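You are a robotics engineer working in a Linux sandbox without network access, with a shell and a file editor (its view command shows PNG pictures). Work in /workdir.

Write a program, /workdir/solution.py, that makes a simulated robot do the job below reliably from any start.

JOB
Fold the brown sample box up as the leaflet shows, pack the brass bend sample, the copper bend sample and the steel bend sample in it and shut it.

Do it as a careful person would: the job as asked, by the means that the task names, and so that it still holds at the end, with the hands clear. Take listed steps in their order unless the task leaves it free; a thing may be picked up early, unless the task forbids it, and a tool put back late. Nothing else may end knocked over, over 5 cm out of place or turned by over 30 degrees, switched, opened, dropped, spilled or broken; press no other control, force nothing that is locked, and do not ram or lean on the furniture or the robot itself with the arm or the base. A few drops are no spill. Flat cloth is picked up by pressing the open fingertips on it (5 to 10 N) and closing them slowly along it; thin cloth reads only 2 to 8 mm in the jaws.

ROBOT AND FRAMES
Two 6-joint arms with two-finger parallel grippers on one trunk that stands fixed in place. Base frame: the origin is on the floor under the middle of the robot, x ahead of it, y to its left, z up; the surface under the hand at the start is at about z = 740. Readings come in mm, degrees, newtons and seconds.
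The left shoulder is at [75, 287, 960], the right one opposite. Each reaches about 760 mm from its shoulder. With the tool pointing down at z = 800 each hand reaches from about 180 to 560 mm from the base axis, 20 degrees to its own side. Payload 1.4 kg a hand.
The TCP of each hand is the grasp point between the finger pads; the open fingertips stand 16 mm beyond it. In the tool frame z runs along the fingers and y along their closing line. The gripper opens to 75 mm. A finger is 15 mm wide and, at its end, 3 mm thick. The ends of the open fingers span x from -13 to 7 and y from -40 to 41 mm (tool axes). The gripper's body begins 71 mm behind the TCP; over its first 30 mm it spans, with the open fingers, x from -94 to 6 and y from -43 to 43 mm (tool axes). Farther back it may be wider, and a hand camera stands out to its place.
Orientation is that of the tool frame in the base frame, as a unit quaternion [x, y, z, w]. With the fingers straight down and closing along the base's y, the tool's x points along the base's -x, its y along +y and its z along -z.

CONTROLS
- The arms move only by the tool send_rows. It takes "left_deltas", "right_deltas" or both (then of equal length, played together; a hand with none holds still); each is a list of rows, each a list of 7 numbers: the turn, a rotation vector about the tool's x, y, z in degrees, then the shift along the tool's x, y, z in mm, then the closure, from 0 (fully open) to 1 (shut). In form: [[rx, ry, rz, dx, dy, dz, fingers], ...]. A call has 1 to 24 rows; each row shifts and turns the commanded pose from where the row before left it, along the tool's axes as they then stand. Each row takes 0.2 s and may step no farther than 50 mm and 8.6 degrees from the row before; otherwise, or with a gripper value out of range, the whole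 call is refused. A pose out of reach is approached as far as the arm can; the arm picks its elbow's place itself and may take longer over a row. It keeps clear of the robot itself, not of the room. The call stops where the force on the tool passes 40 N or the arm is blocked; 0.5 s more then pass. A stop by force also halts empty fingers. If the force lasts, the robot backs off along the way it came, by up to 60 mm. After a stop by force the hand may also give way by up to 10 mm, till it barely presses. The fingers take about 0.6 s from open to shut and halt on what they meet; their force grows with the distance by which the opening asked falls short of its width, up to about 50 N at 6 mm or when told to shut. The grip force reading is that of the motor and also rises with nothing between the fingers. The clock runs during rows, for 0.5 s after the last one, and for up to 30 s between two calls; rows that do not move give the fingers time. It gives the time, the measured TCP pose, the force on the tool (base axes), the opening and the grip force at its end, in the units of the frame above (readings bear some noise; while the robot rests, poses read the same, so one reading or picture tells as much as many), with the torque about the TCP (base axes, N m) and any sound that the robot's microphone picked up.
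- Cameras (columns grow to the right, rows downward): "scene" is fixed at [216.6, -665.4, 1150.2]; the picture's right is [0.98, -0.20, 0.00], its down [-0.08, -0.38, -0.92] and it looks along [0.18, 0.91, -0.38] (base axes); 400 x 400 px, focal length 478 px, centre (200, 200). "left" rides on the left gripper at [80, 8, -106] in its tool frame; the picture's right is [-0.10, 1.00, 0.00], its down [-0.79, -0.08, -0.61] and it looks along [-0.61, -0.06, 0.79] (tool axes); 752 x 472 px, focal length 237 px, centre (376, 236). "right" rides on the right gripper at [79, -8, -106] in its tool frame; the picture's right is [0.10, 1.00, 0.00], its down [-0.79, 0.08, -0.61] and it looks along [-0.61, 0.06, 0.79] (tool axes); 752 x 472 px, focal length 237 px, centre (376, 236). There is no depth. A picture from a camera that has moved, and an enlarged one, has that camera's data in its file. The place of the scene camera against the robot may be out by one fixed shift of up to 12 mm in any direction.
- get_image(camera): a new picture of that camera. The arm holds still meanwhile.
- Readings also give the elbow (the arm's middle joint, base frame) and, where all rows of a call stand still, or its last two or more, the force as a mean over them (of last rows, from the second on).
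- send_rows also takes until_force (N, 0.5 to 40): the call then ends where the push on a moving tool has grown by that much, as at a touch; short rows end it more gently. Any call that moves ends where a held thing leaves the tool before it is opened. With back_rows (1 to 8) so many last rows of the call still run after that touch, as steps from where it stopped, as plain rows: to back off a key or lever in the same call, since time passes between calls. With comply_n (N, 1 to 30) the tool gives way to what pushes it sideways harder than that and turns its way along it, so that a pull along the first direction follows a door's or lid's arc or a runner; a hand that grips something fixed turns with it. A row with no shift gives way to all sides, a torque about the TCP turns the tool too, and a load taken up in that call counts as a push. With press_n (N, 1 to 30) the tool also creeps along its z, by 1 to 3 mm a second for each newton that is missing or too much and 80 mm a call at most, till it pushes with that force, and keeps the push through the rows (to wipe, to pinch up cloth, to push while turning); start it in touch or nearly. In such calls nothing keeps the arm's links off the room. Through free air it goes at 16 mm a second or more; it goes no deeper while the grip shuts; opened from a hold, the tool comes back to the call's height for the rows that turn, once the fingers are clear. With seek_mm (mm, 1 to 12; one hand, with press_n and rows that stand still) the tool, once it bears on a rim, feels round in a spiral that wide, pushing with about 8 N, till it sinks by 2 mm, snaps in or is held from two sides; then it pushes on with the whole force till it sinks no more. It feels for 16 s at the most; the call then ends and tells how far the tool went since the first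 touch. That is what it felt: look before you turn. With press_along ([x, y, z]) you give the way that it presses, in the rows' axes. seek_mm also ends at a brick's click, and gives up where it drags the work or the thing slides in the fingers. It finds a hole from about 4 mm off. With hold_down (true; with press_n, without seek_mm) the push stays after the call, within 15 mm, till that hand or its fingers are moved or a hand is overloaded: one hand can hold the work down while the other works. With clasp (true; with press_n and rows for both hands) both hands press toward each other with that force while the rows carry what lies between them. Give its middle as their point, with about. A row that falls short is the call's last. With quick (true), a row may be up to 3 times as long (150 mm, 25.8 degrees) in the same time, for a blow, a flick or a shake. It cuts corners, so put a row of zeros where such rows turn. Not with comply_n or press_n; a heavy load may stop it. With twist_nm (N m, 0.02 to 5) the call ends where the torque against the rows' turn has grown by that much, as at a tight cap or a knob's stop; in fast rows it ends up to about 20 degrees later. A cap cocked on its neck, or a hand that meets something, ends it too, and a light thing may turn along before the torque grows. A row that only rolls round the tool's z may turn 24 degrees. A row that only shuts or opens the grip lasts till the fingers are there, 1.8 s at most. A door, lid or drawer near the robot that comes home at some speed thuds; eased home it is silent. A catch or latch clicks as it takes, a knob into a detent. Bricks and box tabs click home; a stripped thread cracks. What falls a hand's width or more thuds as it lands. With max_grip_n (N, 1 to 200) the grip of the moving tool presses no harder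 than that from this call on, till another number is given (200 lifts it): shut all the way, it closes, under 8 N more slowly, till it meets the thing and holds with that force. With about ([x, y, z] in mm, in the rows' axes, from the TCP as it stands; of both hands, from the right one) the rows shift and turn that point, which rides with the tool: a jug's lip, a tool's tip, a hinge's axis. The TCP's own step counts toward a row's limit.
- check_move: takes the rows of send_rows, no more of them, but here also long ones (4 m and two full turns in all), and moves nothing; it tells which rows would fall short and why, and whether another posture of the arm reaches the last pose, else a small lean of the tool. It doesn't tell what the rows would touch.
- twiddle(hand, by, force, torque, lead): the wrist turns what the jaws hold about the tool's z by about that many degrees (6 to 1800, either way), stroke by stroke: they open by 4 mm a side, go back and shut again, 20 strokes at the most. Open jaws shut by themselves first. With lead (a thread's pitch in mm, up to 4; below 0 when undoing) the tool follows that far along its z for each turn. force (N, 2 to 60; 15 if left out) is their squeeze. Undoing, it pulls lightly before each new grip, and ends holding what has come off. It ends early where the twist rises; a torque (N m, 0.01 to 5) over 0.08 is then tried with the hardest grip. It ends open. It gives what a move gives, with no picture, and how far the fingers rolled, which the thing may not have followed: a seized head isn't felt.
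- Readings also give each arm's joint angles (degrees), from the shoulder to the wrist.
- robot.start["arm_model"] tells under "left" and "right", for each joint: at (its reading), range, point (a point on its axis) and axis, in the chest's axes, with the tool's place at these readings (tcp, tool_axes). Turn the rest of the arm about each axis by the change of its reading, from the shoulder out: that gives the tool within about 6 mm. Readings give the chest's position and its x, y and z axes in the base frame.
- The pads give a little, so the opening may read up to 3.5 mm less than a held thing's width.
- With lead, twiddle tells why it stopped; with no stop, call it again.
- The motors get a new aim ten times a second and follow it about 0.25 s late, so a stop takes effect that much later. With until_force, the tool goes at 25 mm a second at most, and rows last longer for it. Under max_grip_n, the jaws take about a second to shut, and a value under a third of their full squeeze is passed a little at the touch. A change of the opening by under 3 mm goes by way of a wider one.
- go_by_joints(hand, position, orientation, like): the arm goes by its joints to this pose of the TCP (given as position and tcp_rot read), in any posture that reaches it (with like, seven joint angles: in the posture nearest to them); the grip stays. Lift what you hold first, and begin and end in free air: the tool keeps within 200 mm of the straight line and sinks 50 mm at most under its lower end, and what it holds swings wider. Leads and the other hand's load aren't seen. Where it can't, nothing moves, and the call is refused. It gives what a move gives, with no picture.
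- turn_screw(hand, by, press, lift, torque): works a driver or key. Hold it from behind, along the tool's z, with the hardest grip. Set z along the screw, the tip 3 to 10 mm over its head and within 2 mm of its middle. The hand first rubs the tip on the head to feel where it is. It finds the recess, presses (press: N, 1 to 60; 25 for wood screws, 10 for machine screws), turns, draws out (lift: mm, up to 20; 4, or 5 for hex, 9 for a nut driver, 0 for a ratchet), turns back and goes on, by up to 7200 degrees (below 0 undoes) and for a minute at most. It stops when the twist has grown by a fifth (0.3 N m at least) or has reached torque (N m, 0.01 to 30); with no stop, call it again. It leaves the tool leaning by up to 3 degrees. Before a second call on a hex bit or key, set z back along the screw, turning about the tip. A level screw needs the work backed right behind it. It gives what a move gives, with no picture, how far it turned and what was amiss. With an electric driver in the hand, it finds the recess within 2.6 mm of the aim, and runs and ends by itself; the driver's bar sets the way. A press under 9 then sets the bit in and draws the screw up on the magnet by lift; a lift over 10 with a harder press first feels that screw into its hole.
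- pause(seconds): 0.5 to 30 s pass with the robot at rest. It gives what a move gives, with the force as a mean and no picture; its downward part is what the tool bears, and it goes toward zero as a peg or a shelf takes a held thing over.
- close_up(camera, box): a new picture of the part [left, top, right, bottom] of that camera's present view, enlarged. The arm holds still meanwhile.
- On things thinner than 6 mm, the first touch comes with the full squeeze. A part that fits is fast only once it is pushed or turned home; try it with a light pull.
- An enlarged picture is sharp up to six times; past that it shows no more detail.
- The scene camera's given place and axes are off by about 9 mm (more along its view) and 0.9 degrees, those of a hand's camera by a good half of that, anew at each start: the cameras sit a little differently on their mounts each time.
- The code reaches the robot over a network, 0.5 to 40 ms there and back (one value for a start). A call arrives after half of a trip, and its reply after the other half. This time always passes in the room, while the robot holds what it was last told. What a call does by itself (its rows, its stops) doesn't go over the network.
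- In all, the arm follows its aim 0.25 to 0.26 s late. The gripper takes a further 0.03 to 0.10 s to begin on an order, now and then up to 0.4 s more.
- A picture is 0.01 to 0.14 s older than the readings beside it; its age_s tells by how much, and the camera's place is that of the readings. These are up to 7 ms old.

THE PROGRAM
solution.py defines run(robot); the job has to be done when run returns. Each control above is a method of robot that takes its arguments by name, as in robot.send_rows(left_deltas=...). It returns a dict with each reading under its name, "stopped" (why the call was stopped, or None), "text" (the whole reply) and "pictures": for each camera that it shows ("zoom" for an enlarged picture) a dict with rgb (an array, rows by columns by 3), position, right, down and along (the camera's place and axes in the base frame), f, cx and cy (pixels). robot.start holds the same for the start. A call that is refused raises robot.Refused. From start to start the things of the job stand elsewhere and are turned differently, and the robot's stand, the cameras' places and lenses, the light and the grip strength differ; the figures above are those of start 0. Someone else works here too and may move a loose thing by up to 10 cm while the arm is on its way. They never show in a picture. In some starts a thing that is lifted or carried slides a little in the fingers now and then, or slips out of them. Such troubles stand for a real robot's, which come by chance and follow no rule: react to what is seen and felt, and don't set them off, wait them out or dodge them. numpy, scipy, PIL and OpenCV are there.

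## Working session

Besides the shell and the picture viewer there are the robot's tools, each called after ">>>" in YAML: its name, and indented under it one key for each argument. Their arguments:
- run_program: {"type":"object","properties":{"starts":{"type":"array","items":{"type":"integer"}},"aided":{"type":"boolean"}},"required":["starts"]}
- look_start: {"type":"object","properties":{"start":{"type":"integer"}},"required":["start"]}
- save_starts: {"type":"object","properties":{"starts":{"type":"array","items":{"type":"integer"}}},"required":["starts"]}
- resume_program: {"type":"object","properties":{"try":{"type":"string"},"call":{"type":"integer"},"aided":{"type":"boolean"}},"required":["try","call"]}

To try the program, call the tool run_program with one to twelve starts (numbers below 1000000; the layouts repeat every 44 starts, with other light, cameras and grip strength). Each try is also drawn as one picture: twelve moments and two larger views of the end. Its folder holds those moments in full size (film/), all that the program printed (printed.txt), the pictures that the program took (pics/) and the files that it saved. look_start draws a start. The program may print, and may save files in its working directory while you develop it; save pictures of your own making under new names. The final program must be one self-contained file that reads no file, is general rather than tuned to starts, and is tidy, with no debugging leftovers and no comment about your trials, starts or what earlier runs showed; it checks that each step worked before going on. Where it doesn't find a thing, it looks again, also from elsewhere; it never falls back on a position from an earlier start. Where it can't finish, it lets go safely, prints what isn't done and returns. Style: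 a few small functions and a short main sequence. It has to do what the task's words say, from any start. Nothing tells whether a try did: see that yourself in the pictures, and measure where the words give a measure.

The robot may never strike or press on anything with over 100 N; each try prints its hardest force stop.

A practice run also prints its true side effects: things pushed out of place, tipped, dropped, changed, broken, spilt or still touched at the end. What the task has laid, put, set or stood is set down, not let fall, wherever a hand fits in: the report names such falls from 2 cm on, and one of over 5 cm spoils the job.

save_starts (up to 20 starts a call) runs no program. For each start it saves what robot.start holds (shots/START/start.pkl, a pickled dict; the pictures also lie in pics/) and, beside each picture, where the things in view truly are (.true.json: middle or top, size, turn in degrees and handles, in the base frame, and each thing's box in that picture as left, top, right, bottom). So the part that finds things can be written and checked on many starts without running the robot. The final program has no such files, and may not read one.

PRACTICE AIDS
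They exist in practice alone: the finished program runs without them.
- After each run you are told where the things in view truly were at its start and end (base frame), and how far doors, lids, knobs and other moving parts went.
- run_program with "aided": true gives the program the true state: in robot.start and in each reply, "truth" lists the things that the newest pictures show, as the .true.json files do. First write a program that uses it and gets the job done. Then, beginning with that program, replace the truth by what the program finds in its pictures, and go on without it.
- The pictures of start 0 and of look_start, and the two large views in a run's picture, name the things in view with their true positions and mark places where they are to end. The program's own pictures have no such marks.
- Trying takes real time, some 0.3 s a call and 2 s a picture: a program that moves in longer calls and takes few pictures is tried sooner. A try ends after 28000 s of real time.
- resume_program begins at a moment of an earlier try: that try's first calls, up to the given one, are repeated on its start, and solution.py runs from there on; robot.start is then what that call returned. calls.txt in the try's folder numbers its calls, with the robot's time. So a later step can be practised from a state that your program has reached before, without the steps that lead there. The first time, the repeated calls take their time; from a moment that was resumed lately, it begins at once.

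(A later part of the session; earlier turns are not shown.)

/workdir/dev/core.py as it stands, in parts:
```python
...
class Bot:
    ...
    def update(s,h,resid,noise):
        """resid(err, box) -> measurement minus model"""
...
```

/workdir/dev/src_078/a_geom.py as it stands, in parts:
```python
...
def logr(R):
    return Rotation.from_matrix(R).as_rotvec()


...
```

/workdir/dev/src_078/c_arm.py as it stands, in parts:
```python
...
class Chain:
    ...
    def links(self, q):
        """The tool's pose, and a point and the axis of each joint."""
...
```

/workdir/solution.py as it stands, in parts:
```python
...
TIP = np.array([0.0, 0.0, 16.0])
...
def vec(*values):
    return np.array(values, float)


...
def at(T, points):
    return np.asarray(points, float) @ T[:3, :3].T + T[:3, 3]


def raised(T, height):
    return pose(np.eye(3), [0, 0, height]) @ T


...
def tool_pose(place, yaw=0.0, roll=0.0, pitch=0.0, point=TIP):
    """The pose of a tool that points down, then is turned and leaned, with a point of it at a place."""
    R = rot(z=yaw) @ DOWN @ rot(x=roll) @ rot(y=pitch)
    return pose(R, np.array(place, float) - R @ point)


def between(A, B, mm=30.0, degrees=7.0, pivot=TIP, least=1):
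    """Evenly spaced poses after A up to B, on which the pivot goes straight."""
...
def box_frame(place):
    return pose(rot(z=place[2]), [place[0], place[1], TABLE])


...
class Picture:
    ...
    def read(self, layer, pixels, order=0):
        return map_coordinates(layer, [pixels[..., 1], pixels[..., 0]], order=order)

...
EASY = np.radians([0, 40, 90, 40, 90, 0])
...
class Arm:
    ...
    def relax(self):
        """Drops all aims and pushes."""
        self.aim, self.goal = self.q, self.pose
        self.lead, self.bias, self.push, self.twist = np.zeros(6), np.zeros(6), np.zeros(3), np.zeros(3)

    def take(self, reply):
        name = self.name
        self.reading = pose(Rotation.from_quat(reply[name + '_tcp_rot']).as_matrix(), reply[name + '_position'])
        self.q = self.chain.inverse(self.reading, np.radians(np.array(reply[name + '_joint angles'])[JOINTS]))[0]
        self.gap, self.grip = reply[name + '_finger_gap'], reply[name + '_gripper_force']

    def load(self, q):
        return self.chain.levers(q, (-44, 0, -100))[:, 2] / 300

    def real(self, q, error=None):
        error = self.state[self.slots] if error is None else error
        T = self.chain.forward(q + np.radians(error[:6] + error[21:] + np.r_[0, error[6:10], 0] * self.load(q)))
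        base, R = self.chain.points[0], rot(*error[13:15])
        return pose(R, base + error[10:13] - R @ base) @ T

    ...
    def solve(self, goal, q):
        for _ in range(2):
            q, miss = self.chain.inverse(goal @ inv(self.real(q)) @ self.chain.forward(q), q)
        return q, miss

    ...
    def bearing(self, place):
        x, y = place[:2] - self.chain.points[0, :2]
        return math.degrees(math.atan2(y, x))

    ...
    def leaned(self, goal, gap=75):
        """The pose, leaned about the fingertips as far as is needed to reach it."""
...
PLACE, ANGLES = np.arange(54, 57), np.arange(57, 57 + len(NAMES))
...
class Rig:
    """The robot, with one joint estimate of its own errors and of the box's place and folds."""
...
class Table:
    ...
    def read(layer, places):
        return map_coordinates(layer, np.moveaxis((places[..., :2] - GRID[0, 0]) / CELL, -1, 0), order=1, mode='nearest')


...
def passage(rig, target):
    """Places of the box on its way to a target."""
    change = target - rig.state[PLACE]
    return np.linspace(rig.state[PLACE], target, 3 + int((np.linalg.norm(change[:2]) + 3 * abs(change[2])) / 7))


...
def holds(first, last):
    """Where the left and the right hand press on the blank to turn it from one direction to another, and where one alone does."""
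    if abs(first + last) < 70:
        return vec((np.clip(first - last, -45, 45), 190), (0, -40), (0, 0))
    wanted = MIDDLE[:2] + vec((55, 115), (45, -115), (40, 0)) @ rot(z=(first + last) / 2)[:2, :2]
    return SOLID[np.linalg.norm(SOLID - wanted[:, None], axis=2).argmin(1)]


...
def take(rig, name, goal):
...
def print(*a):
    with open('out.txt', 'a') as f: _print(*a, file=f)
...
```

>>> run_program:
  starts: [24,27,68,71,28,5,19]
  aided: true

```text
start 24: the program ran to its end; ended at 407 s after 448 calls; force stops 0; side effects: none; picture: runs/080_start24/film.png
truly, at the start (base frame, mm): brown sample box middle [449.0, 292.0, 742.0], turned 145.0 degrees; brass bend sample middle [389.0, -120.0, 749.0], turned 111.0 degrees; brown sample box inside top [448.0, 290.0, 743.0], turned 145.0 degrees; copper bend sample middle [549.0, -80.0, 749.0], turned 164.0 degrees; steel bend sample middle [630.0, 70.0, 749.0], turned -35.0 degrees; brown sample box right lid wing middle [246.0, 168.0, 741.0], turned to 0.0 degrees (shut 90.0, open 0.0); brown sample box lid middle [325.0, 117.0, 741.0], turned to 0.1 degrees (shut 90.0, open 0.0); brown sample box right back ear middle [300.0, 263.0, 742.0], turned to -0.0 degrees (shut 90.0, open 0.0); brown sample box back wall middle [385.0, 202.0, 742.0], turned to -0.1 degrees (shut 90.0, open 0.0); brown sample box lid flap middle [268.0, 35.0, 742.0], turned to -0.0 degrees (shut 90.0, open 0.0); brown sample box left lid wing middle [400.0, 60.0, 741.0], turned to 0.0 degrees (shut 90.0, open 0.0); brown sample box left back ear middle [471.0, 142.0, 742.0], turned to -0.0 degrees (shut 90.0, open 0.0); brown sample box right side middle [363.0, 352.0, 742.0], turned to -0.0 degrees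 (shut 90.0, open 0.0); brown sample box left side middle [534.0, 231.0, 742.0], turned to -0.0 degrees (shut 90.0, open 0.0); brown sample box right front ear middle [427.0, 442.0, 742.0], turned to -0.0 degrees (shut 90.0, open 0.0); brown sample box front wall middle [512.0, 381.0, 742.0], turned to -0.0 degrees (shut 90.0, open 0.0)
truly, at the end (base frame, mm): brown sample box middle [402.0, 145.0, 742.0], turned 5.0 degrees; brass bend sample middle [344.0, -166.0, 749.0], turned 24.0 degrees; brown sample box inside top [402.0, 147.0, 743.0], turned 5.0 degrees; copper bend sample middle [578.0, -179.0, 749.0], turned -167.0 degrees; steel bend sample middle [281.0, -108.0, 749.0], turned 80.0 degrees; brown sample box back wall middle [392.0, 254.0, 742.0], turned to -0.0 degrees (shut 90.0, open 0.0); brown sample box left side middle [298.0, 135.0, 742.0], turned to 0.3 degrees (shut 90.0, open 0.0); brown sample box right side middle [507.0, 155.0, 742.0], turned to 0.2 degrees (shut 90.0, open 0.0); brown sample box left back ear middle [288.0, 244.0, 742.0], turned to 0.2 degrees (shut 90.0, open 0.0); brown sample box front wall middle [413.0, 36.0, 742.0], turned to 0.0 degrees (shut 90.0, open 0.0); brown sample box right back ear middle [496.0, 263.0, 742.0], turned to 0.2 degrees (shut 90.0, open 0.0); brown sample box left front ear middle [308.0, 26.0, 742.0], turned to 0.2 degrees (shut 90.0, open 0.0); brown sample box wall top middle [415.0, 7.0, 742.0], turned to -0.0 degrees (shut 90.0, open 0.0); brown sample box right front ear middle [517.0, 45.0, 742.0], turned to 0.4 degrees (shut 90.0, open 0.0); brown sample box lid middle [383.0, 358.0, 741.0], turned to 0.0 degrees (shut 90.0, open 0.0); brown sample box inner wall middle [418.0,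 -22.0, 742.0], turned to -0.0 degrees (shut 90.0, open 0.0)
truly, parts that move: brown sample box right lid wing turns from 90 (shut) to 0 (open) degrees: 0 at the start, 0 to 0 on the way, 0 at the end; brown sample box lid turns from 90 (shut) to 0 (open) degrees: 0.1 at the start, -0.1 to 0.1 on the way, 0 at the end; brown sample box right back ear turns from 90 (shut) to 0 (open) degrees: -0 at the start, -0.1 to 0.5 on the way, 0.2 at the end; brown sample box back wall turns from 90 (shut) to 0 (open) degrees: -0.1 at the start, -0.1 to 0.2 on the way, -0 at the end; brown sample box lid flap turns from 90 (shut) to 0 (open) degrees: -0 at the start, -0 to 0.3 on the way, 0.3 at the end; brown sample box left lid wing turns from 90 (shut) to 0 (open) degrees: 0 at the start, 0 to 0.3 on the way, 0.3 at the end; brown sample box left back ear turns from 90 (shut) to 0 (open) degrees: -0 at the start, -0 to 0.2 on the way, 0.2 at the end; brown sample box right side turns from 90 (shut) to 0 (open) degrees: -0 at the start, -0.1 to 0.3 on the way, 0.2 at the end

start 27: the program ran to its end; ended at 359 s after 388 calls; force stops 0; side effects: none; picture: runs/080_start27/film.png
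truly, at the start (base frame, mm): brown sample box middle [470.0, 243.0, 742.0], turned 176.0 degrees; brass bend sample middle [311.0, 24.0, 749.0], turned 81.0 degrees; brown sample box inside top [470.0, 241.0, 743.0], turned 176.0 degrees; copper bend sample middle [319.0, -187.0, 749.0], turned -158.0 degrees; steel bend sample middle [396.0, -127.0, 749.0], turned 54.0 degrees; brown sample box right back ear middle [358.0, 141.0, 742.0], turned to -0.0 degrees (shut 90.0, open 0.0); brown sample box right side middle [366.0, 250.0, 742.0], turned to -0.0 degrees (shut 90.0, open 0.0); brown sample box back wall middle [462.0, 133.0, 742.0], turned to -0.1 degrees (shut 90.0, open 0.0); brown sample box right lid wing middle [361.0, 33.0, 741.0], turned to 0.0 degrees (shut 90.0, open 0.0); brown sample box lid middle [455.0, 29.0, 741.0], turned to 0.1 degrees (shut 90.0, open 0.0); brown sample box right front ear middle [374.0, 360.0, 742.0], turned to 0.0 degrees (shut 90.0, open 0.0); brown sample box left back ear middle [567.0, 126.0, 742.0], turned to -0.0 degrees (shut 90.0, open 0.0); brown sample box front wall middle [478.0, 352.0, 742.0], turned to 0.0 degrees (shut 90.0, open 0.0); brown sample box left side middle [575.0, 235.0, 742.0], turned to -0.0 degrees (shut 90.0, open 0.0); brown sample box lid flap middle [448.0, -71.0, 741.0], turned to -0.0 degrees (shut 90.0, open 0.0); brown sample box left lid wing middle [549.0, 19.0, 741.0], turned to 0.0 degrees (shut 90.0, open 0.0)
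truly, at the end (base frame, mm): brown sample box middle [413.0, 146.0, 742.0], turned 2.0 degrees; brass bend sample middle [547.0, -195.0, 749.0], turned 12.0 degrees; brown sample box inside top [413.0, 148.0, 743.0], turned 2.0 degrees; copper bend sample middle [319.0, -187.0, 749.0], turned -158.0 degrees; steel bend sample middle [401.0, -193.0, 749.0], turned 17.0 degrees; brown sample box back wall middle [408.0, 256.0, 742.0], turned to -0.0 degrees (shut 90.0, open 0.0); brown sample box left side middle [308.0, 142.0, 742.0], turned to 0.2 degrees (shut 90.0, open 0.0); brown sample box right side middle [517.0, 151.0, 742.0], turned to 0.2 degrees (shut 90.0, open 0.0); brown sample box front wall middle [417.0, 37.0, 742.0], turned to 0.1 degrees (shut 90.0, open 0.0); brown sample box left back ear middle [304.0, 251.0, 742.0], turned to 0.7 degrees (shut 90.0, open 0.0); brown sample box right back ear middle [513.0, 260.0, 742.0], turned to 0.2 degrees (shut 90.0, open 0.0); brown sample box wall top middle [419.0, 8.0, 742.0], turned to -0.0 degrees (shut 90.0, open 0.0); brown sample box left front ear middle [313.0, 32.0, 742.0], turned to 0.2 degrees (shut 90.0, open 0.0); brown sample box right front ear middle [522.0, 41.0, 742.0], turned to 0.2 degrees (shut 90.0, open 0.0); brown sample box inner wall middle [420.0, -21.0, 742.0], turned to -0.0 degrees (shut 90.0, open 0.0); brown sample box lid middle [404.0, 360.0, 741.0], turned to 0.0 degrees (shut 90.0, open 0.0)
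truly, parts that move: brown sample box right back ear turns from 90 (shut) to 0 (open) degrees: -0 at the start, -0.1 to 0.3 on the way, 0.2 at the end; brown sample box right side turns from 90 (shut) to 0 (open) degrees: -0 at the start, -0.1 to 0.3 on the way, 0.2 at the end; brown sample box back wall turns from 90 (shut) to 0 (open) degrees: -0.1 at the start, -0.1 to 0.1 on the way, -0 at the end; brown sample box right lid wing turns from 90 (shut) to 0 (open) degrees: 0 at the start, -0.1 to 0.6 on the way, 0.6 at the end; brown sample box lid turns from 90 (shut) to 0 (open) degrees: 0.1 at the start, -0.1 to 0.1 on the way, 0 at the end; brown sample box right front ear turns from 90 (shut) to 0 (open) degrees: 0 at the start, 0 to 0.2 on the way, 0.2 at the end; brown sample box left back ear turns from 90 (shut) to 0 (open) degrees: -0 at the start, -0 to 0.9 on the way, 0.7 at the end; brown sample box front wall turns from 90 (shut) to 0 (open) degrees: 0 at the start, 0 to 0.5 on the way, 0.1 at the end

start 68: the program ran to its end; ended at 339 s after 371 calls; force stops 1, the hardest at 40 N; side effects: none; picture: runs/080_start68/film.png
truly, at the start (base frame, mm): brown sample box middle [449.0, 291.0, 742.0], turned 145.0 degrees; brass bend sample middle [389.0, -120.0, 749.0], turned 111.0 degrees; brown sample box inside top [448.0, 290.0, 743.0], turned 145.0 degrees; copper bend sample middle [549.0, -80.0, 749.0], turned 164.0 degrees; steel bend sample middle [630.0, 70.0, 749.0], turned -35.0 degrees; brown sample box right back ear middle [300.0, 263.0, 742.0], turned to -0.0 degrees (shut 90.0, open 0.0); brown sample box back wall middle [385.0, 202.0, 742.0], turned to -0.1 degrees (shut 90.0, open 0.0); brown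 sample box right lid wing middle [246.0, 168.0, 741.0], turned to 0.0 degrees (shut 90.0, open 0.0); brown sample box right side middle [363.0, 352.0, 742.0], turned to -0.0 degrees (shut 90.0, open 0.0); brown sample box lid middle [325.0, 116.0, 741.0], turned to 0.1 degrees (shut 90.0, open 0.0); brown sample box left back ear middle [471.0, 142.0, 742.0], turned to -0.0 degrees (shut 90.0, open 0.0); brown sample box left lid wing middle [400.0, 59.0, 741.0], turned to 0.0 degrees (shut 90.0, open 0.0); brown sample box lid flap middle [268.0, 35.0, 742.0], turned to -0.0 degrees (shut 90.0, open 0.0); brown sample box left side middle [534.0, 231.0, 742.0], turned to -0.0 degrees (shut 90.0, open 0.0); brown sample box right front ear middle [427.0, 442.0, 742.0], turned to -0.0 degrees (shut 90.0, open 0.0); brown sample box front wall middle [512.0, 381.0, 742.0], turned to -0.0 degrees (shut 90.0, open 0.0)
truly, at the end (base frame, mm): brown sample box middle [431.0, 140.0, 742.0], turned 66.0 degrees; brass bend sample middle [330.0, -143.0, 749.0], turned 29.0 degrees; brown sample box inside top [430.0, 140.0, 743.0], turned 66.0 degrees; copper bend sample middle [588.0, -173.0, 749.0], turned -167.0 degrees; steel bend sample middle [427.0, -182.0, 749.0], turned -162.0 degrees; brown sample box left front ear middle [490.0, 0.0, 742.0], turned to 0.2 degrees (shut 90.0, open 0.0); brown sample box right lid wing middle [270.0, 314.0, 742.0], turned to 0.0 degrees (shut 90.0, open 0.0); brown sample box left side middle [389.0, 44.0, 742.0], turned to -0.0 degrees (shut 90.0, open 0.0); brown sample box right back ear middle [373.0, 279.0, 742.0], turned to 0.5 degrees (shut 90.0, open 0.0); brown sample box lid middle [235.0, 226.0, 741.0], turned to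 -0.0 degrees (shut 90.0, open 0.0); brown sample box lid flap middle [144.0, 266.0, 741.0], turned to -0.0 degrees (shut 90.0, open 0.0); brown sample box back wall middle [331.0, 184.0, 742.0], turned to 0.0 degrees (shut 90.0, open 0.0); brown sample box wall top middle [558.0, 84.0, 742.0], turned to -0.0 degrees (shut 90.0, open 0.0); brown sample box front wall middle [532.0, 96.0, 742.0], turned to 0.1 degrees (shut 90.0, open 0.0); brown sample box inner wall middle [584.0, 72.0, 742.0], turned to -0.0 degrees (shut 90.0, open 0.0); brown sample box left back ear middle [289.0, 88.0, 742.0], turned to 0.1 degrees (shut 90.0, open 0.0)
truly, parts that move: brown sample box right back ear turns from 90 (shut) to 0 (open) degrees: -0 at the start, -0 to 0.5 on the way, 0.5 at the end; brown sample box back wall turns from 90 (shut) to 0 (open) degrees: -0.1 at the start, -0.1 to 0.2 on the way, 0 at the end; brown sample box right lid wing turns from 90 (shut) to 0 (open) degrees: 0 at the start, 0 to 0 on the way, 0 at the end; brown sample box right side turns from 90 (shut) to 0 (open) degrees: -0 at the start, -0.1 to 0.3 on the way, -0.1 at the end; brown sample box lid turns from 90 (shut) to 0 (open) degrees: 0.1 at the start, -0.1 to 0.1 on the way, -0 at the end; brown sample box left back ear turns from 90 (shut) to 0 (open) degrees: -0 at the start, -0 to 0.2 on the way, 0.1 at the end; brown sample box left lid wing turns from 90 (shut) to 0 (open) degrees: 0 at the start, 0 to 0.1 on the way, 0.1 at the end; brown sample box lid flap turns from 90 (shut) to 0 (open) degrees: -0 at the start, -0 to -0 on the way, -0 at the end

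start 71: the program ran to its end; ended at 346 s after 380 calls; force stops 0; side effects: none; picture: runs/080_start71/film.png
truly, at the start (base frame, mm): brown sample box middle [470.0, 243.0, 742.0], turned 176.0 degrees; brass bend sample middle [311.0, 24.0, 749.0], turned 81.0 degrees; brown sample box inside top [470.0, 241.0, 743.0], turned 176.0 degrees; copper bend sample middle [319.0, -187.0, 749.0], turned -158.0 degrees; steel bend sample middle [396.0, -127.0, 749.0], turned 54.0 degrees; brown sample box right side middle [366.0, 250.0, 742.0], turned to -0.0 degrees (shut 90.0, open 0.0); brown sample box right back ear middle [358.0, 141.0, 742.0], turned to -0.0 degrees (shut 90.0, open 0.0); brown sample box back wall middle [462.0, 133.0, 742.0], turned to -0.1 degrees (shut 90.0, open 0.0); brown sample box right front ear middle [374.0, 360.0, 742.0], turned to 0.0 degrees (shut 90.0, open 0.0); brown sample box right lid wing middle [361.0, 33.0, 741.0], turned to 0.0 degrees (shut 90.0, open 0.0); brown sample box front wall middle [478.0, 352.0, 742.0], turned to 0.0 degrees (shut 90.0, open 0.0); brown sample box lid middle [455.0, 29.0, 741.0], turned to 0.1 degrees (shut 90.0, open 0.0); brown sample box wall top middle [480.0, 381.0, 742.0], turned to 0.0 degrees (shut 90.0, open 0.0); brown sample box left side middle [575.0, 235.0, 742.0], turned to -0.0 degrees (shut 90.0, open 0.0); brown sample box left back ear middle [567.0, 126.0, 742.0], turned to -0.0 degrees (shut 90.0, open 0.0); brown sample box inner wall middle [482.0, 410.0, 742.0], turned to 0.0 degrees (shut 90.0, open 0.0)
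truly, at the end (base frame, mm): brown sample box middle [411.0, 146.0, 742.0], turned 4.0 degrees; brass bend sample middle [529.0, -209.0, 749.0], turned 10.0 degrees; brown sample box inside top [411.0, 147.0, 743.0], turned 4.0 degrees; copper bend sample middle [319.0, -187.0, 749.0], turned -158.0 degrees; steel bend sample middle [398.0, -193.0, 749.0], turned 17.0 degrees; brown sample box back wall middle [404.0, 255.0, 742.0], turned to -0.0 degrees (shut 90.0, open 0.0); brown sample box left side middle [307.0, 139.0, 742.0], turned to 0.3 degrees (shut 90.0, open 0.0); brown sample box right side middle [515.0, 153.0, 742.0], turned to 0.2 degrees (shut 90.0, open 0.0); brown sample box front wall middle [419.0, 36.0, 742.0], turned to 0.0 degrees (shut 90.0, open 0.0); brown sample box left back ear middle [299.0, 248.0, 742.0], turned to 0.5 degrees (shut 90.0, open 0.0); brown sample box right back ear middle [508.0, 262.0, 742.0], turned to 0.2 degrees (shut 90.0, open 0.0); brown sample box wall top middle [421.0, 7.0, 742.0], turned to -0.0 degrees (shut 90.0, open 0.0); brown sample box left front ear middle [314.0, 29.0, 742.0], turned to 0.3 degrees (shut 90.0, open 0.0); brown sample box right front ear middle [523.0, 43.0, 742.0], turned to 0.1 degrees (shut 90.0, open 0.0); brown sample box inner wall middle [422.0, -21.0, 742.0], turned to -0.0 degrees (shut 90.0, open 0.0); brown sample box lid middle [396.0, 359.0, 741.0], turned to 0.0 degrees (shut 90.0, open 0.0)
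truly, parts that move: brown sample box right side turns from 90 (shut) to 0 (open) degrees: -0 at the start, -0.1 to 0.2 on the way, 0.2 at the end; brown sample box right back ear turns from 90 (shut) to 0 (open) degrees: -0 at the start, -0.1 to 0.3 on the way, 0.2 at the end; brown sample box back wall turns from 90 (shut) to 0 (open) degrees: -0.1 at the start, -0.1 to 0.1 on the way, -0 at the end; brown sample box right front ear turns from 90 (shut) to 0 (open) degrees: 0 at the start, 0 to 0.2 on the way, 0.1 at the end; brown sample box right lid wing turns from 90 (shut) to 0 (open) degrees: 0 at the start, -0.1 to 0.5 on the way, 0.5 at the end; brown sample box front wall turns from 90 (shut) to 0 (open) degrees: 0 at the start, 0 to 0.3 on the way, 0 at the end; brown sample box lid turns from 90 (shut) to 0 (open) degrees: 0.1 at the start, -0.1 to 0.1 on the way, 0 at the end; brown sample box wall top turns from 90 (shut) to 0 (open) degrees: 0 at the start, -0.1 to 0 on the way, -0 at the end

start 28: the program ran to its end; ended at 220 s after 240 calls; force stops 0; side effects: sample box lid is still touched; sample box right side is still touched; picture: runs/080_start28/film.png
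truly, at the start (base frame, mm): brown sample box middle [406.0, 95.0, 741.0], turned 3.0 degrees; brass bend sample middle [276.0, -175.0, 749.0], turned -9.0 degrees; brown sample box inside top [406.0, 96.0, 743.0], turned 3.0 degrees; copper bend sample middle [364.0, -228.0, 749.0], turned -33.0 degrees; steel bend sample middle [460.0, -228.0, 749.0], turned 99.0 degrees; brown sample box left side middle [302.0, 89.0, 741.0], turned to -0.0 degrees (shut 90.0, open 0.0); brown sample box left front ear middle [308.0, -21.0, 741.0], turned to -0.0 degrees (shut 90.0, open 0.0); brown sample box left back ear middle [296.0, 198.0, 741.0], turned to 0.0 degrees (shut 90.0, open 0.0); brown sample box front wall middle [412.0, -15.0, 741.0], turned to -0.0 degrees (shut 90.0, open 0.0); brown sample box wall top middle [414.0, -44.0, 741.0], turned to -0.0 degrees (shut 90.0, open 0.0); brown sample box back wall middle [400.0, 204.0, 741.0], turned to -0.0 degrees (shut 90.0, open 0.0); brown sample box inner wall middle [416.0, -72.0, 741.0], turned to -0.0 degrees (shut 90.0, open 0.0); brown sample box right side middle [511.0, 100.0, 741.0], turned to -0.0 degrees (shut 90.0, open 0.0); brown sample box left lid wing middle [300.0, 307.0, 741.0], turned to 0.0 degrees (shut 90.0, open 0.0); brown sample box right front ear middle [517.0, -9.0, 741.0], turned to -0.0 degrees (shut 90.0, open 0.0); brown sample box right back ear middle [505.0, 209.0, 741.0], turned to 0.0 degrees (shut 90.0, open 0.0)
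truly, at the end (base frame, mm): brown sample box middle [200.0, 237.0, 742.0], turned -55.0 degrees; brass bend sample middle [540.0, -248.0, 749.0], turned 81.0 degrees; brown sample box inside top [201.0, 238.0, 743.0], turned -55.0 degrees; copper bend sample middle [364.0, -228.0, 749.0], turned -33.0 degrees; brown sample box right side middle [260.0, 151.0, 741.0], turned to -0.1 degrees (shut 90.0, open 0.0); brown sample box left lid wing middle [322.0, 440.0, 742.0], turned to 0.3 degrees (shut 90.0, open 0.0); brown sample box lid middle [374.0, 361.0, 741.0], turned to 0.0 degrees (shut 90.0, open 0.0); brown sample box right back ear middle [349.0, 215.0, 742.0], turned to 0.4 degrees (shut 90.0, open 0.0); brown sample box left back ear middle [228.0, 385.0, 742.0], turned to 0.1 degrees (shut 90.0, open 0.0); brown sample box back wall middle [289.0, 300.0, 741.0], turned to -0.0 degrees (shut 90.0, open 0.0); brown sample box lid flap middle [456.0, 419.0, 742.0], turned to 0.4 degrees (shut 90.0, open 0.0); brown sample box right front ear middle [171.0, 88.0, 742.0], turned to 0.3 degrees (shut 90.0, open 0.0); brown sample box right lid wing middle [432.0, 286.0, 742.0], turned to 0.3 degrees (shut 90.0, open 0.0); brown sample box front wall middle [110.0, 173.0, 742.0], turned to 0.1 degrees (shut 90.0, open 0.0); brown sample box left side middle [139.0, 322.0, 742.0], turned to 0.2 degrees (shut 90.0, open 0.0); brown sample box wall top middle [87.0, 156.0, 742.0], turned to 0.0 degrees (shut 90.0, open 0.0)
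truly, parts that move: brown sample box left side turns from 90 (shut) to 0 (open) degrees: -0 at the start, -0 to 0.2 on the way, 0.2 at the end; brown sample box left front ear turns from 90 (shut) to 0 (open) degrees: -0 at the start, -0 to 0.2 on the way, 0.2 at the end; brown sample box left back ear turns from 90 (shut) to 0 (open) degrees: 0 at the start, 0 to 0.1 on the way, 0.1 at the end; brown sample box front wall turns from 90 (shut) to 0 (open) degrees: -0 at the start, -0 to 0.1 on the way, 0.1 at the end; brown sample box wall top turns from 90 (shut) to 0 (open) degrees: -0 at the start, -0 to -0 on the way, 0 at the end; brown sample box back wall turns from 90 (shut) to 0 (open) degrees: -0 at the start, -0.1 to -0 on the way, -0 at the end; brown sample box inner wall turns from 90 (shut) to 0 (open) degrees: -0 at the start, -0 to -0 on the way, -0 at the end; brown sample box right side turns from 90 (shut) to 0 (open) degrees: -0 at the start, -0.1 to 0.3 on the way, -0.1 at the end

start 5: the program ran to its end; ended at 259 s after 335 calls; force stops 0; side effects: none; picture: runs/080_start5/film.png
truly, at the start (base frame, mm): brown sample box middle [444.0, 33.0, 742.0], turned 13.0 degrees; brass bend sample middle [360.0, -202.0, 749.0], turned 135.0 degrees; brown sample box inside top [443.0, 34.0, 743.0], turned 13.0 degrees; copper bend sample middle [257.0, -78.0, 749.0], turned 151.0 degrees; steel bend sample middle [597.0, -170.0, 749.0], turned -6.0 degrees; brown sample box left back ear middle [318.0, 116.0, 742.0], turned to -0.0 degrees (shut 90.0, open 0.0); brown sample box left side middle [342.0, 10.0, 742.0], turned to -0.0 degrees (shut 90.0, open 0.0); brown sample box back wall middle [420.0, 140.0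, 742.0], turned to -0.1 degrees (shut 90.0, open 0.0); brown sample box left lid wing middle [304.0, 224.0, 741.0], turned to 0.0 degrees (shut 90.0, open 0.0); brown sample box left front ear middle [366.0, -98.0, 742.0], turned to 0.0 degrees (shut 90.0, open 0.0); brown sample box inner wall middle [481.0, -130.0, 742.0], turned to 0.0 degrees (shut 90.0, open 0.0); brown sample box wall top middle [474.0, -103.0, 742.0], turned to 0.0 degrees (shut 90.0, open 0.0); brown sample box lid middle [396.0, 242.0, 741.0], turned to 0.1 degrees (shut 90.0, open 0.0); brown sample box front wall middle [468.0, -74.0, 742.0], turned to 0.0 degrees (shut 90.0, open 0.0); brown sample box right back ear middle [522.0, 162.0, 742.0], turned to -0.0 degrees (shut 90.0, open 0.0); brown sample box right side middle [546.0, 56.0, 742.0], turned to -0.0 degrees (shut 90.0, open 0.0)
truly, at the end (base frame, mm): brown sample box middle [444.0, 33.0, 742.0], turned 13.0 degrees; brass bend sample middle [360.0, -202.0, 749.0], turned 135.0 degrees; brown sample box inside top [443.0, 34.0, 743.0], turned 13.0 degrees; copper bend sample middle [405.0, -273.0, 749.0], turned 5.0 degrees; steel bend sample middle [597.0, -170.0, 749.0], turned -6.0 degrees; brown sample box inner wall middle [481.0, -130.0, 742.0], turned to 0.0 degrees (shut 90.0, open 0.0); brown sample box left front ear middle [366.0, -98.0, 742.0], turned to 0.0 degrees (shut 90.0, open 0.0); brown sample box wall top middle [474.0, -103.0, 742.0], turned to 0.0 degrees (shut 90.0, open 0.0); brown sample box lid flap middle [374.0, 339.0, 741.0], turned to -0.0 degrees (shut 90.0, open 0.0); brown sample box front wall middle [468.0, -74.0, 742.0], turned to 0.0 degrees (shut 90.0, open 0.0); brown sample box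 left lid wing middle [304.0, 224.0, 741.0], turned to 0.0 degrees (shut 90.0, open 0.0); brown sample box lid middle [396.0, 242.0, 741.0], turned to 0.1 degrees (shut 90.0, open 0.0); brown sample box right front ear middle [570.0, -52.0, 742.0], turned to 0.0 degrees (shut 90.0, open 0.0); brown sample box right lid wing middle [488.0, 266.0, 741.0], turned to 0.0 degrees (shut 90.0, open 0.0); brown sample box left side middle [342.0, 10.0, 742.0], turned to -0.0 degrees (shut 90.0, open 0.0); brown sample box left back ear middle [318.0, 116.0, 742.0], turned to -0.0 degrees (shut 90.0, open 0.0)
truly, parts that move: brown sample box left back ear turns from 90 (shut) to 0 (open) degrees: -0 at the start, -0 to -0 on the way, -0 at the end; brown sample box left side turns from 90 (shut) to 0 (open) degrees: -0 at the start, -0 to -0 on the way, -0 at the end; brown sample box back wall turns from 90 (shut) to 0 (open) degrees: -0.1 at the start, -0.1 to -0.1 on the way, -0.1 at the end; brown sample box left lid wing turns from 90 (shut) to 0 (open) degrees: 0 at the start, 0 to 0 on the way, 0 at the end; brown sample box left front ear turns from 90 (shut) to 0 (open) degrees: 0 at the start, 0 to 0 on the way, 0 at the end; brown sample box inner wall turns from 90 (shut) to 0 (open) degrees: 0 at the start, 0 to 0 on the way, 0 at the end; brown sample box wall top turns from 90 (shut) to 0 (open) degrees: 0 at the start, 0 to 0 on the way, 0 at the end; brown sample box lid turns from 90 (shut) to 0 (open) degrees: 0.1 at the start, 0.1 to 0.1 on the way, 0.1 at the end

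start 19: the program ran to its end; ended at 175 s after 183 calls; force stops 0; side effects: none; picture: runs/080_start19/film.png
truly, at the start (base frame, mm): brown sample box middle [422.0, 109.0, 742.0], turned 60.0 degrees; brass bend sample middle [483.0, -129.0, 749.0], turned -67.0 degrees; brown sample box inside top [421.0, 110.0, 743.0], turned 60.0 degrees; copper bend sample middle [587.0, -200.0, 749.0], turned -133.0 degrees; steel bend sample middle [398.0, -204.0, 749.0], turned 139.0 degrees; brown sample box left back ear middle [275.0, 74.0, 742.0], turned to -0.0 degrees (shut 90.0, open 0.0); brown sample box left side middle [370.0, 19.0, 742.0], turned to -0.0 degrees (shut 90.0, open 0.0); brown sample box left lid wing middle [187.0, 137.0, 741.0], turned to 0.0 degrees (shut 90.0, open 0.0); brown sample box back wall middle [327.0, 164.0, 742.0], turned to -0.1 degrees (shut 90.0, open 0.0); brown sample box lid middle [236.0, 217.0, 741.0], turned to 0.1 degrees (shut 90.0, open 0.0); brown sample box right back ear middle [380.0, 255.0, 742.0], turned to -0.0 degrees (shut 90.0, open 0.0); brown sample box left front ear middle [465.0, -36.0, 742.0], turned to -0.0 degrees (shut 90.0, open 0.0); brown sample box right lid wing middle [281.0, 300.0, 741.0], turned to 0.0 degrees (shut 90.0, open 0.0); brown sample box lid flap middle [150.0, 266.0, 741.0], turned to -0.0 degrees (shut 90.0, open 0.0); brown sample box right side middle [474.0, 200.0, 742.0], turned to -0.0 degrees (shut 90.0, open 0.0); brown sample box front wall middle [517.0, 55.0, 742.0], turned to -0.1 degrees (shut 90.0, open 0.0)
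truly, at the end (base frame, mm): brown sample box middle [417.0, 137.0, 742.0], turned 3.0 degrees; brass bend sample middle [501.0, -243.0, 749.0], turned 8.0 degrees; brown sample box inside top [417.0, 139.0, 743.0], turned 3.0 degrees; copper bend sample middle [587.0, -200.0, 749.0], turned -133.0 degrees; steel bend sample middle [398.0, -204.0, 749.0], turned 139.0 degrees; brown sample box back wall middle [411.0, 247.0, 742.0], turned to -0.0 degrees (shut 90.0, open 0.0); brown sample box left side middle [313.0, 131.0, 742.0], turned to 0.3 degrees (shut 90.0, open 0.0); brown sample box right side middle [522.0, 144.0, 742.0], turned to 0.2 degrees (shut 90.0, open 0.0); brown sample box left back ear middle [307.0, 240.0, 742.0], turned to 0.2 degrees (shut 90.0, open 0.0); brown sample box front wall middle [424.0, 28.0, 742.0], turned to 0.0 degrees (shut 90.0, open 0.0); brown sample box right back ear middle [515.0, 253.0, 742.0], turned to 0.2 degrees (shut 90.0, open 0.0); brown sample box wall top middle [425.0, -1.0, 742.0], turned to 0.0 degrees (shut 90.0, open 0.0); brown sample box left front ear middle [319.0, 21.0, 742.0], turned to 0.0 degrees (shut 90.0, open 0.0); brown sample box right front ear middle [528.0, 34.0, 742.0], turned to 0.2 degrees (shut 90.0, open 0.0); brown sample box lid middle [405.0, 351.0, 741.0], turned to 0.0 degrees (shut 90.0, open 0.0); brown sample box inner wall middle [427.0, -29.0, 742.0], turned to 0.0 degrees (shut 90.0, open 0.0)
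truly, parts that move: brown sample box left back ear turns from 90 (shut) to 0 (open) degrees: -0 at the start, -0 to 0.2 on the way, 0.2 at the end; brown sample box left side turns from 90 (shut) to 0 (open) degrees: -0 at the start, -0 to 0.3 on the way, 0.3 at the end; brown sample box left lid wing turns from 90 (shut) to 0 (open) degrees: 0 at the start, 0 to 0.4 on the way, 0.4 at the end; brown sample box back wall turns from 90 (shut) to 0 (open) degrees: -0.1 at the start, -0.1 to 0 on the way, -0 at the end; brown sample box lid turns from 90 (shut) to 0 (open) degrees: 0.1 at the start, 0 to 0.1 on the way, 0 at the end; brown sample box right back ear turns from 90 (shut) to 0 (open) degrees: -0 at the start, -0.1 to 0.2 on the way, 0.2 at the end; brown sample box left front ear turns from 90 (shut) to 0 (open) degrees: -0 at the start, -0 to -0 on the way, 0 at the end; brown sample box right lid wing turns from 90 (shut) to 0 (open) degrees: 0 at the start, 0 to 1.1 on the way, 1.1 at the end
```

```bash
cd /workdir; for s in 24 27 68 71 28 5 19; do echo "== $s"; cut -c1-200 runs/080_start$s/out.txt; done
```

```text
== 24
  look left (87, 68) [-45.9  36.6  21.1] [374.6 150.7 -33.2]
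CKPT survey 66
75 drag [458. 286. 144.] > [409.9 242.6 144.4] = [410. 245. 143.] [402. 248. 143.]
109 drag [410. 245. 143.] > [439.3 193.8  97.9] = [436. 198. 106.] [427. 202. 107.]
115 rake steel [641.  71. -37.] [ 560. -168.]
176 drag [436. 198. 106.] > [430.  142.9  61.4] = [437. 137.  65.] [430. 141.  65.]
197 take brass h-0 g31
229 take copper h1 g26
  saw steel [608. -34. 133.] err [ 7.  5. -1.] tilt 0
245 rake steel [608. -34. 133.] [ 432. -184.]
282 take steel h1 g36
337 drag [437. 137.  65.] > [396.   99.8  19.5] = [411.  89.  28.] [405.  92.  28.]
CKPT turn_round 367
355 take steel h-0 g36
407 drag [411.  89.  28.] > [398. 145.   0.] = [409. 142.   5.] [402. 145.   5.]
== 27
  look left (72, 78) [-5.6 -0.3 -2.4] [454.2  89.4  -3.1]
CKPT survey 66
80 take steel h-1 g36
112 take brass h0 g31
148 drag [465. 243. 176.] > [388.7 243.8 176.2] = [376. 252. 176.] [382. 249. 176.]
185 drag [376. 252. 176.] > [425.3 227.3 131.4] = [410. 234. 141.] [418. 232. 140.]
220 drag [410. 234. 141.] > [431.6 191.2  95.7] = [428. 192. 101.] [434. 189. 100.]
257 drag [428. 192. 101.] > [419.5 143.5  55.7] = [423. 136.  58.] [430. 133.  58.]
275 take brass h-1 g31
326 drag [423. 136.  58.] > [378.8 103.7  13.4] = [384.  94.  22.] [390.  90.  22.]
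CKPT turn_round 355
359 drag [384.  94.  22.] > [398. 145.   0.] = [407. 150.   3.] [413. 146.   2.]
== 68
  look left (87, 78) [-26.3  32.9  16.4] [374.3 154.8 -30.9]
CKPT survey 66
  saw steel [639.  73. -37.] err [ 4.  8. -2.] tilt 0
82 drag [454. 286. 144.] > [410.  242.5 144.3] = [410. 243. 143.] [406. 245. 143.]
turn_round: the right hand cannot reach
   at 90 turn_round:1125>drag:1996>drag:1008>slide:956>fly:548>head_for:399 [410. 243. 143.] 
134 drag [411. 239. 143.] > [439.1 191.6  97.8] = [436. 198. 107.] [432. 202. 107.]
  saw steel [639.  73. -37.] err [ 4.  7. -2.] tilt 0
141 rake steel [639.  73. -37.] [ 560. -168.]
  saw steel [607. -33. 130.] err [ 9.  6. -1.] tilt 0
202 drag [436. 198. 107.] > [431.1 143.2  62. ] = [435. 137.  66.] [431. 140.  66.]
225 take brass h0 g32
256 take copper h2 g26
  saw steel [606. -31. 131.] err [ 9.  7. -0.] tilt 0
273 rake steel [606. -31. 131.] [ 432. -184.]
turn_round: the right hand cannot reach
   at 273 turn_round:1124>clear_way:1247>set_aside:1231>rake:1997>rake:1213>slide:956>fly:548>head_for:399 [435. 137.  66.] 
  saw steel [605. -32. 131.] err [ 7.  9. -0.] tilt 0
288 rake steel [605. -32. 131.] [ 432. -184.]
  saw steel [ 514. -107.   97.] err [ 5.  7. -2.] tilt 0
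327 take steel h2 g36
!! 338.8 stopped in row 1 (right hand): the force on the tool passed its limit at 40 N (the readings are from after the
turn_round: stopped in row 1 (right hand): the force on the tool passed its limit at 40 N (the readings are from after the stop); the commanded pose is now the measured one
   at 339 turn_round:1124>clear_way:1247>set_aside:1234>put:1196>set_opening:949 [435. 135.  66.] 
GAVE UP 
== 71
  look left (74, 68) [-13.8  20.4   7.6] [458.8  57.5  -0.5]
CKPT survey 66
77 take steel h-1 g36
109 take brass h1 g31
144 drag [467. 244. 176.] > [388.6 243.9 176.3] = [379. 252. 176.] [382. 248. 176.]
177 drag [379. 252. 176.] > [428.  227.2 131.2] = [411. 234. 141.] [415. 231. 141.]
210 drag [411. 234. 141.] > [437.6 185.8  96.4] = [434. 189. 103.] [436. 186. 102.]
244 drag [434. 189. 103.] > [421.  145.7  57.9] = [423. 141.  61.] [427. 137.  60.]
262 take brass h-1 g31
314 drag [423. 141.  61.] > [379.9 106.8  15.8] = [385. 102.  27.] [388.  97.  26.]
CKPT turn_round 349
346 drag [385. 102.  27.] > [398. 145.   0.] = [407. 151.   5.] [411. 146.   4.]
== 28
  look left (80, 128) [21.9 17.3 -9.3] [428.1 242.9 181.9]
  look right (18, 238) [ -3.7 -15.7  12.1] [400.9 100.4   3.8]
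CKPT survey 66
CKPT turn_round 66
79 take brass h-3 g0
101 take brass h-2 g32
  saw brass [ 537. -247.   79.] err [ 8. -1. -2.] tilt 0
143 drag [395.  95.   3.] > [323.3 136.1   2.7] = [324. 138.  -0.] [335. 136.   0.]
  look left (9, 106) [ 3.7  1.5 -0.2] [261.4 173.8 -49. ]
179 drag [324. 138.  -0.] > [269.  169.2 -45.2] = [285. 138. -28.] [296. 136. -27.]
196 drag [285. 138. -28.] > [222.7 228.2 -27.5] = [217. 231. -31.] [227. 226. -31.]
GAVE UP right hand would fall short: row 10 (row 10: the arm would meet the robot's body; short by 4.0 mm and 0.0 degrees; no clear posture reaches the last pose from here; it does with the tool turne
== 5
  look left (69, 67) [18.3 57.3  6.5] [407.  222.7 190.1]
CKPT survey 66
CKPT turn_round 66
78 take copper h5 g26
111 take copper h-2 g26
140 take copper h-1 g26
167 take copper h-1 g26
195 take copper h-1 g26
222 take copper h-2 g26
249 take copper h-1 g26
GAVE UP the copper sample stays in the way
== 19
  look left (68, 122) [-11.7  13.    0.3] [290.2 164.2 244.5]
CKPT survey 66
79 take brass h-0 g32
134 drag [412. 115.  60.] > [367.9  81.4  15.1] = [378.  71.  26.] [387.  64.  26.]
CKPT turn_round 147
175 drag [378.  71.  26.] > [398. 145.   0.] = [407. 145.   3.] [417. 137.   3.]
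```

```bash
cd /workdir; cat > /tmp/r68.py <<'E'
import pickle,numpy as np
G={}; exec(open('/workdir/solution.py').read(),G); G['print']=print; globals().update({k:v for k,v in G.items() if not k.startswith('__')})
d=pickle.load(open('runs/080_start68/log.pkl','rb')); L=d['log']
for e in L:
    if e['kind']=='send_rows' and e['r']['clock']>326: a=e['arms']['right']; print(e['call'],e['r']['clock'],at(a['goal'],TIP),np.array(e['r']['right_position']),e['r']['right_ft_force'],e['r']['right_finger_gap'],a['opening'],e['r']['right_joint angles'])
class R: start=d['start']
rig=Rig(R)
for t,tgt in((90.5,'drag'),(273.5,'rake')):
    e=[e for e in L if e['r']['clock']<=t][-1]; rig.state[:]=e['state']; arm=rig.right; arm.take(e['r']); arm.relax(); print(t,at(arm.goal,TIP))
    if tgt=='drag':
        target=vec(439.1,191.6,97.8); ch=target-rig.state[PLACE]; pl=passage(rig,target+ch*(.1,.1,0)-(0,0,4)); sp=at(box_frame(pl[0]),(*holds(pl[0,2],target[2])[1],3))
        goal=raised(arm.leaned(tool_pose(sp+(0,0,35),90,0,-15),0),25)
    else:
        st=vec(609,-28,752); goal=raised(arm.leaned(tool_pose(st,arm.bearing(st)+70,0),0),60)
    print(' goal',at(goal,TIP),np.degrees(arm.solve(goal,EASY)[0]),arm.solve(goal,EASY)[1])
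    line = between(arm.goal, goal, 32, 6.5); joints = np.linspace(arm.aim, arm.solve(goal, EASY)[0], len(line) + 1)[1:-1]
    print([ (round((at(s,TIP)-at(arm.real(q),TIP))[2]), round(arm.solve(raised(arm.real(q),max(0,(at(s,TIP)-at(arm.real(q),TIP))[2])),q)[1])) for q,s in zip(joints,line)])
E
python3 /tmp/r68.py
```

```text
355 327.2 [ 514.5 -107.4  750.2] [ 504.9 -118.1  763.7] [-4.8, -1.5, 0.3] 35.6 0 [19.8, 60.8, 0.0, 61.6, 56.5, 68.9, -71.7]
357 328.7 [ 514.5 -107.4  788. ] [ 503.3 -119.1  795.3] [-0.8, 0.5, -2.2] 35.6 0 [19.7, 58.0, 0.0, 59.5, 61.7, 68.9, -71.7]
359 331.9 [ 432. -184.  788.] [ 421.2 -185.6  798.5] [3.3, 1.6, -1.4] 35.6 0 [16.4, 29.5, 0.0, 110.3, 24.0, 88.3, 3.8]
361 332.8 [ 432. -184.  788.] [ 423.1 -185.7  798.6] [3.2, 1.6, -1.3] 35.6 0 [16.4, 29.4, 0.0, 110.5, 23.3, 88.7, 4.3]
363 334.2 [ 432. -184.  757.] [ 421.5 -186.1  769.9] [-0.4, 0.1, 1.3] 35.6 0 [16.5, 33.1, 0.0, 112.5, 17.7, 88.9, 4.5]
365 335.1 [ 432. -184.  757.] [ 423.4 -185.4  768.7] [0.7, -0.2, 0.7] 35.6 0 [16.5, 33.4, 0.0, 112.5, 17.0, 88.7, 3.9]
367 336.0 [ 432. -184.  757.] [ 422.9 -185.6  767.6] [0.0, 0.3, 2.0] 35.6 0 [16.5, 33.4, 0.0, 112.8, 16.7, 88.7, 3.9]
369 338.0 [ 432. -184.  740.] [ 423.  -185.6  760.8] [-2.7, -0.6, 9.1] 35.6 0 [16.5, 34.6, 0.0, 112.9, 15.5, 88.6, 3.8]
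371 338.8 [ 432. -184.  740.] [ 424.8 -184.4  753.7] [-0.6, 0.0, 4.7] 47.6 47.6 [16.5, 35.8, 0.0, 112.9, 14.1, 88.6, 3.7]
90.5 [ 297.  -329.2  936. ]
 goal [443.8 104.8 803. ] [ 45.2  88.4   2.   85.1  77.5 -39.1] 55.43830895048722
[(-11, 0), (-20, 0), (-26, 0), (-30, 0), (-32, 0), (-32, 0), (-30, 0), (-26, 0), (-20, 0), (-13, 0), (-4, 0), (5, 0), (16, 3), (27, 6)]
273.5 [527.7 -67.8 825.9]
 goal [609. -28. 812.] [ 29.8  88.8   2.   73.2  90.2 -62.2] 43.37877084862862
[(3, 0), (6, 0), (9, 0), (12, 0), (16, 0), (19, 2), (22, 4), (25, 5), (28, 6), (31, 5)]
```

```bash
cd /workdir; cat >> /tmp/r68.py <<'E'
    print(np.degrees(arm.chain.limits).T)
    for h in (0,10,20,30,40,50,60):
        q,m=arm.solve(raised(goal,h-60),EASY); print(h,np.degrees(q),round(m,1))
    q=EASY.copy(); c=arm.chain
    for it in range(12):
        T, points, axes = c.links(q)
        miss = np.r_[goal[:3, 3] - T[:3, 3], 200 * logr(goal[:3, :3] @ T[:3, :3].T)]
        J = np.vstack([np.cross(axes, T[:3, 3] - points).T, 200 * axes.T])
        step = np.linalg.solve(J.T @ J + 25 * np.eye(6), J.T @ miss)
        q = np.clip(q + step * min(1, 0.4 / abs(step).max()), *c.limits.T); print('   ',np.degrees(q),round(np.linalg.norm(miss)))
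E
python3 /tmp/r68.py | tail -48
```

```text
90.5 [ 297.  -329.2  936. ]
 goal [443.8 104.8 803. ] [ 45.2  88.4   2.   85.1  77.5 -39.1] 55.43830895048722
[(-11, 0), (-20, 0), (-26, 0), (-30, 0), (-32, 0), (-32, 0), (-30, 0), (-26, 0), (-20, 0), (-13, 0), (-4, 0), (5, 0), (16, 3), (27, 6)]
[[-148.  -88.    2.  -88.    2. -118.]
 [ 173.  118.  175.   88.  178.  118.]]
0 [ 45.4  72.2  40.8  53.6  77.5 -38.9] 0.1
10 [ 45.4  71.5  39.8  55.2  77.5 -39. ] 0.0
20 [ 45.4  70.9  38.7  56.9  77.5 -39. ] 0.0
30 [ 45.3  70.5  37.3  58.7  77.5 -39. ] 0.0
40 [ 45.3  70.1  35.8  60.7  77.5 -39. ] 0.0
50 [ 45.3  69.8  34.1  62.6  77.5 -39.1] 0.0
60 [ 45.2  88.4   2.   85.1  77.5 -39.1] 55.4
    [ 22.9  33.5 100.1  32.5  85.8 -14.2] 511
    [ 45.8  44.8  80.2  37.8  82.4 -29.2] 304
    [ 46.2  57.1  57.3  49.   80.2 -39.3] 92
    [ 46.2  65.5  40.5  58.   79.6 -42.8] 30
    [ 46.2  68.1  35.3  60.7  79.7 -42.8] 5
    [ 46.2  68.4  34.5  61.1  79.6 -42.8] 1
    [ 46.2  68.5  34.5  61.1  79.6 -42.8] 0
    [ 46.2  68.5  34.5  61.1  79.6 -42.8] 0
    [ 46.2  68.5  34.5  61.1  79.6 -42.8] 0
    [ 46.2  68.5  34.5  61.1  79.6 -42.8] 0
    [ 46.2  68.5  34.5  61.1  79.6 -42.8] 0
    [ 46.2  68.5  34.5  61.1  79.6 -42.8] 0
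273.5 [527.7 -67.8 825.9]
 goal [609. -28. 812.] [ 29.8  88.8   2.   73.2  90.2 -62.2] 43.37877084862862
[(3, 0), (6, 0), (9, 0), (12, 0), (16, 0), (19, 2), (22, 4), (25, 5), (28, 6), (31, 5)]
[[-148.  -88.    2.  -88.    2. -118.]
 [ 173.  118.  175.   88.  178.  118.]]
0 [ 30.   74.9  38.3  44.5  90.2 -62.1] 0.1
10 [ 29.9  74.1  37.5  46.   90.2 -62.1] 0.1
20 [ 29.9  73.5  36.4  47.7  90.2 -62.1] 0.0
30 [ 29.9  73.   35.2  49.5  90.2 -62.1] 0.0
40 [ 29.9  72.6  33.7  51.3  90.2 -62.1] 0.0
50 [ 29.9  72.3  32.2  53.2  90.2 -62.2] 0.0
60 [ 29.8  88.8   2.   73.2  90.2 -62.2] 43.4
    [ 21.8  43.7  81.1  36.5  94.8 -22.9] 450
    [ 29.5  54.   63.7  39.   95.2 -45.8] 235
    [ 31.2  65.3  43.6  45.6  92.3 -65.7] 98
    [ 30.6  68.8  36.1  50.1  91.8 -66.1] 8
    [ 30.7  69.5  34.6  50.9  91.8 -66.1] 1
    [ 30.7  69.6  34.5  50.9  91.8 -66.1] 0
    [ 30.7  69.6  34.5  51.   91.8 -66.1] 0
    [ 30.7  69.6  34.5  51.   91.8 -66.1] 0
    [ 30.7  69.6  34.5  51.   91.8 -66.1] 0
    [ 30.7  69.6  34.5  51.   91.8 -66.1] 0
    [ 30.7  69.6  34.5  51.   91.8 -66.1] 0
    [ 30.7  69.6  34.5  51.   91.8 -66.1] 0
```

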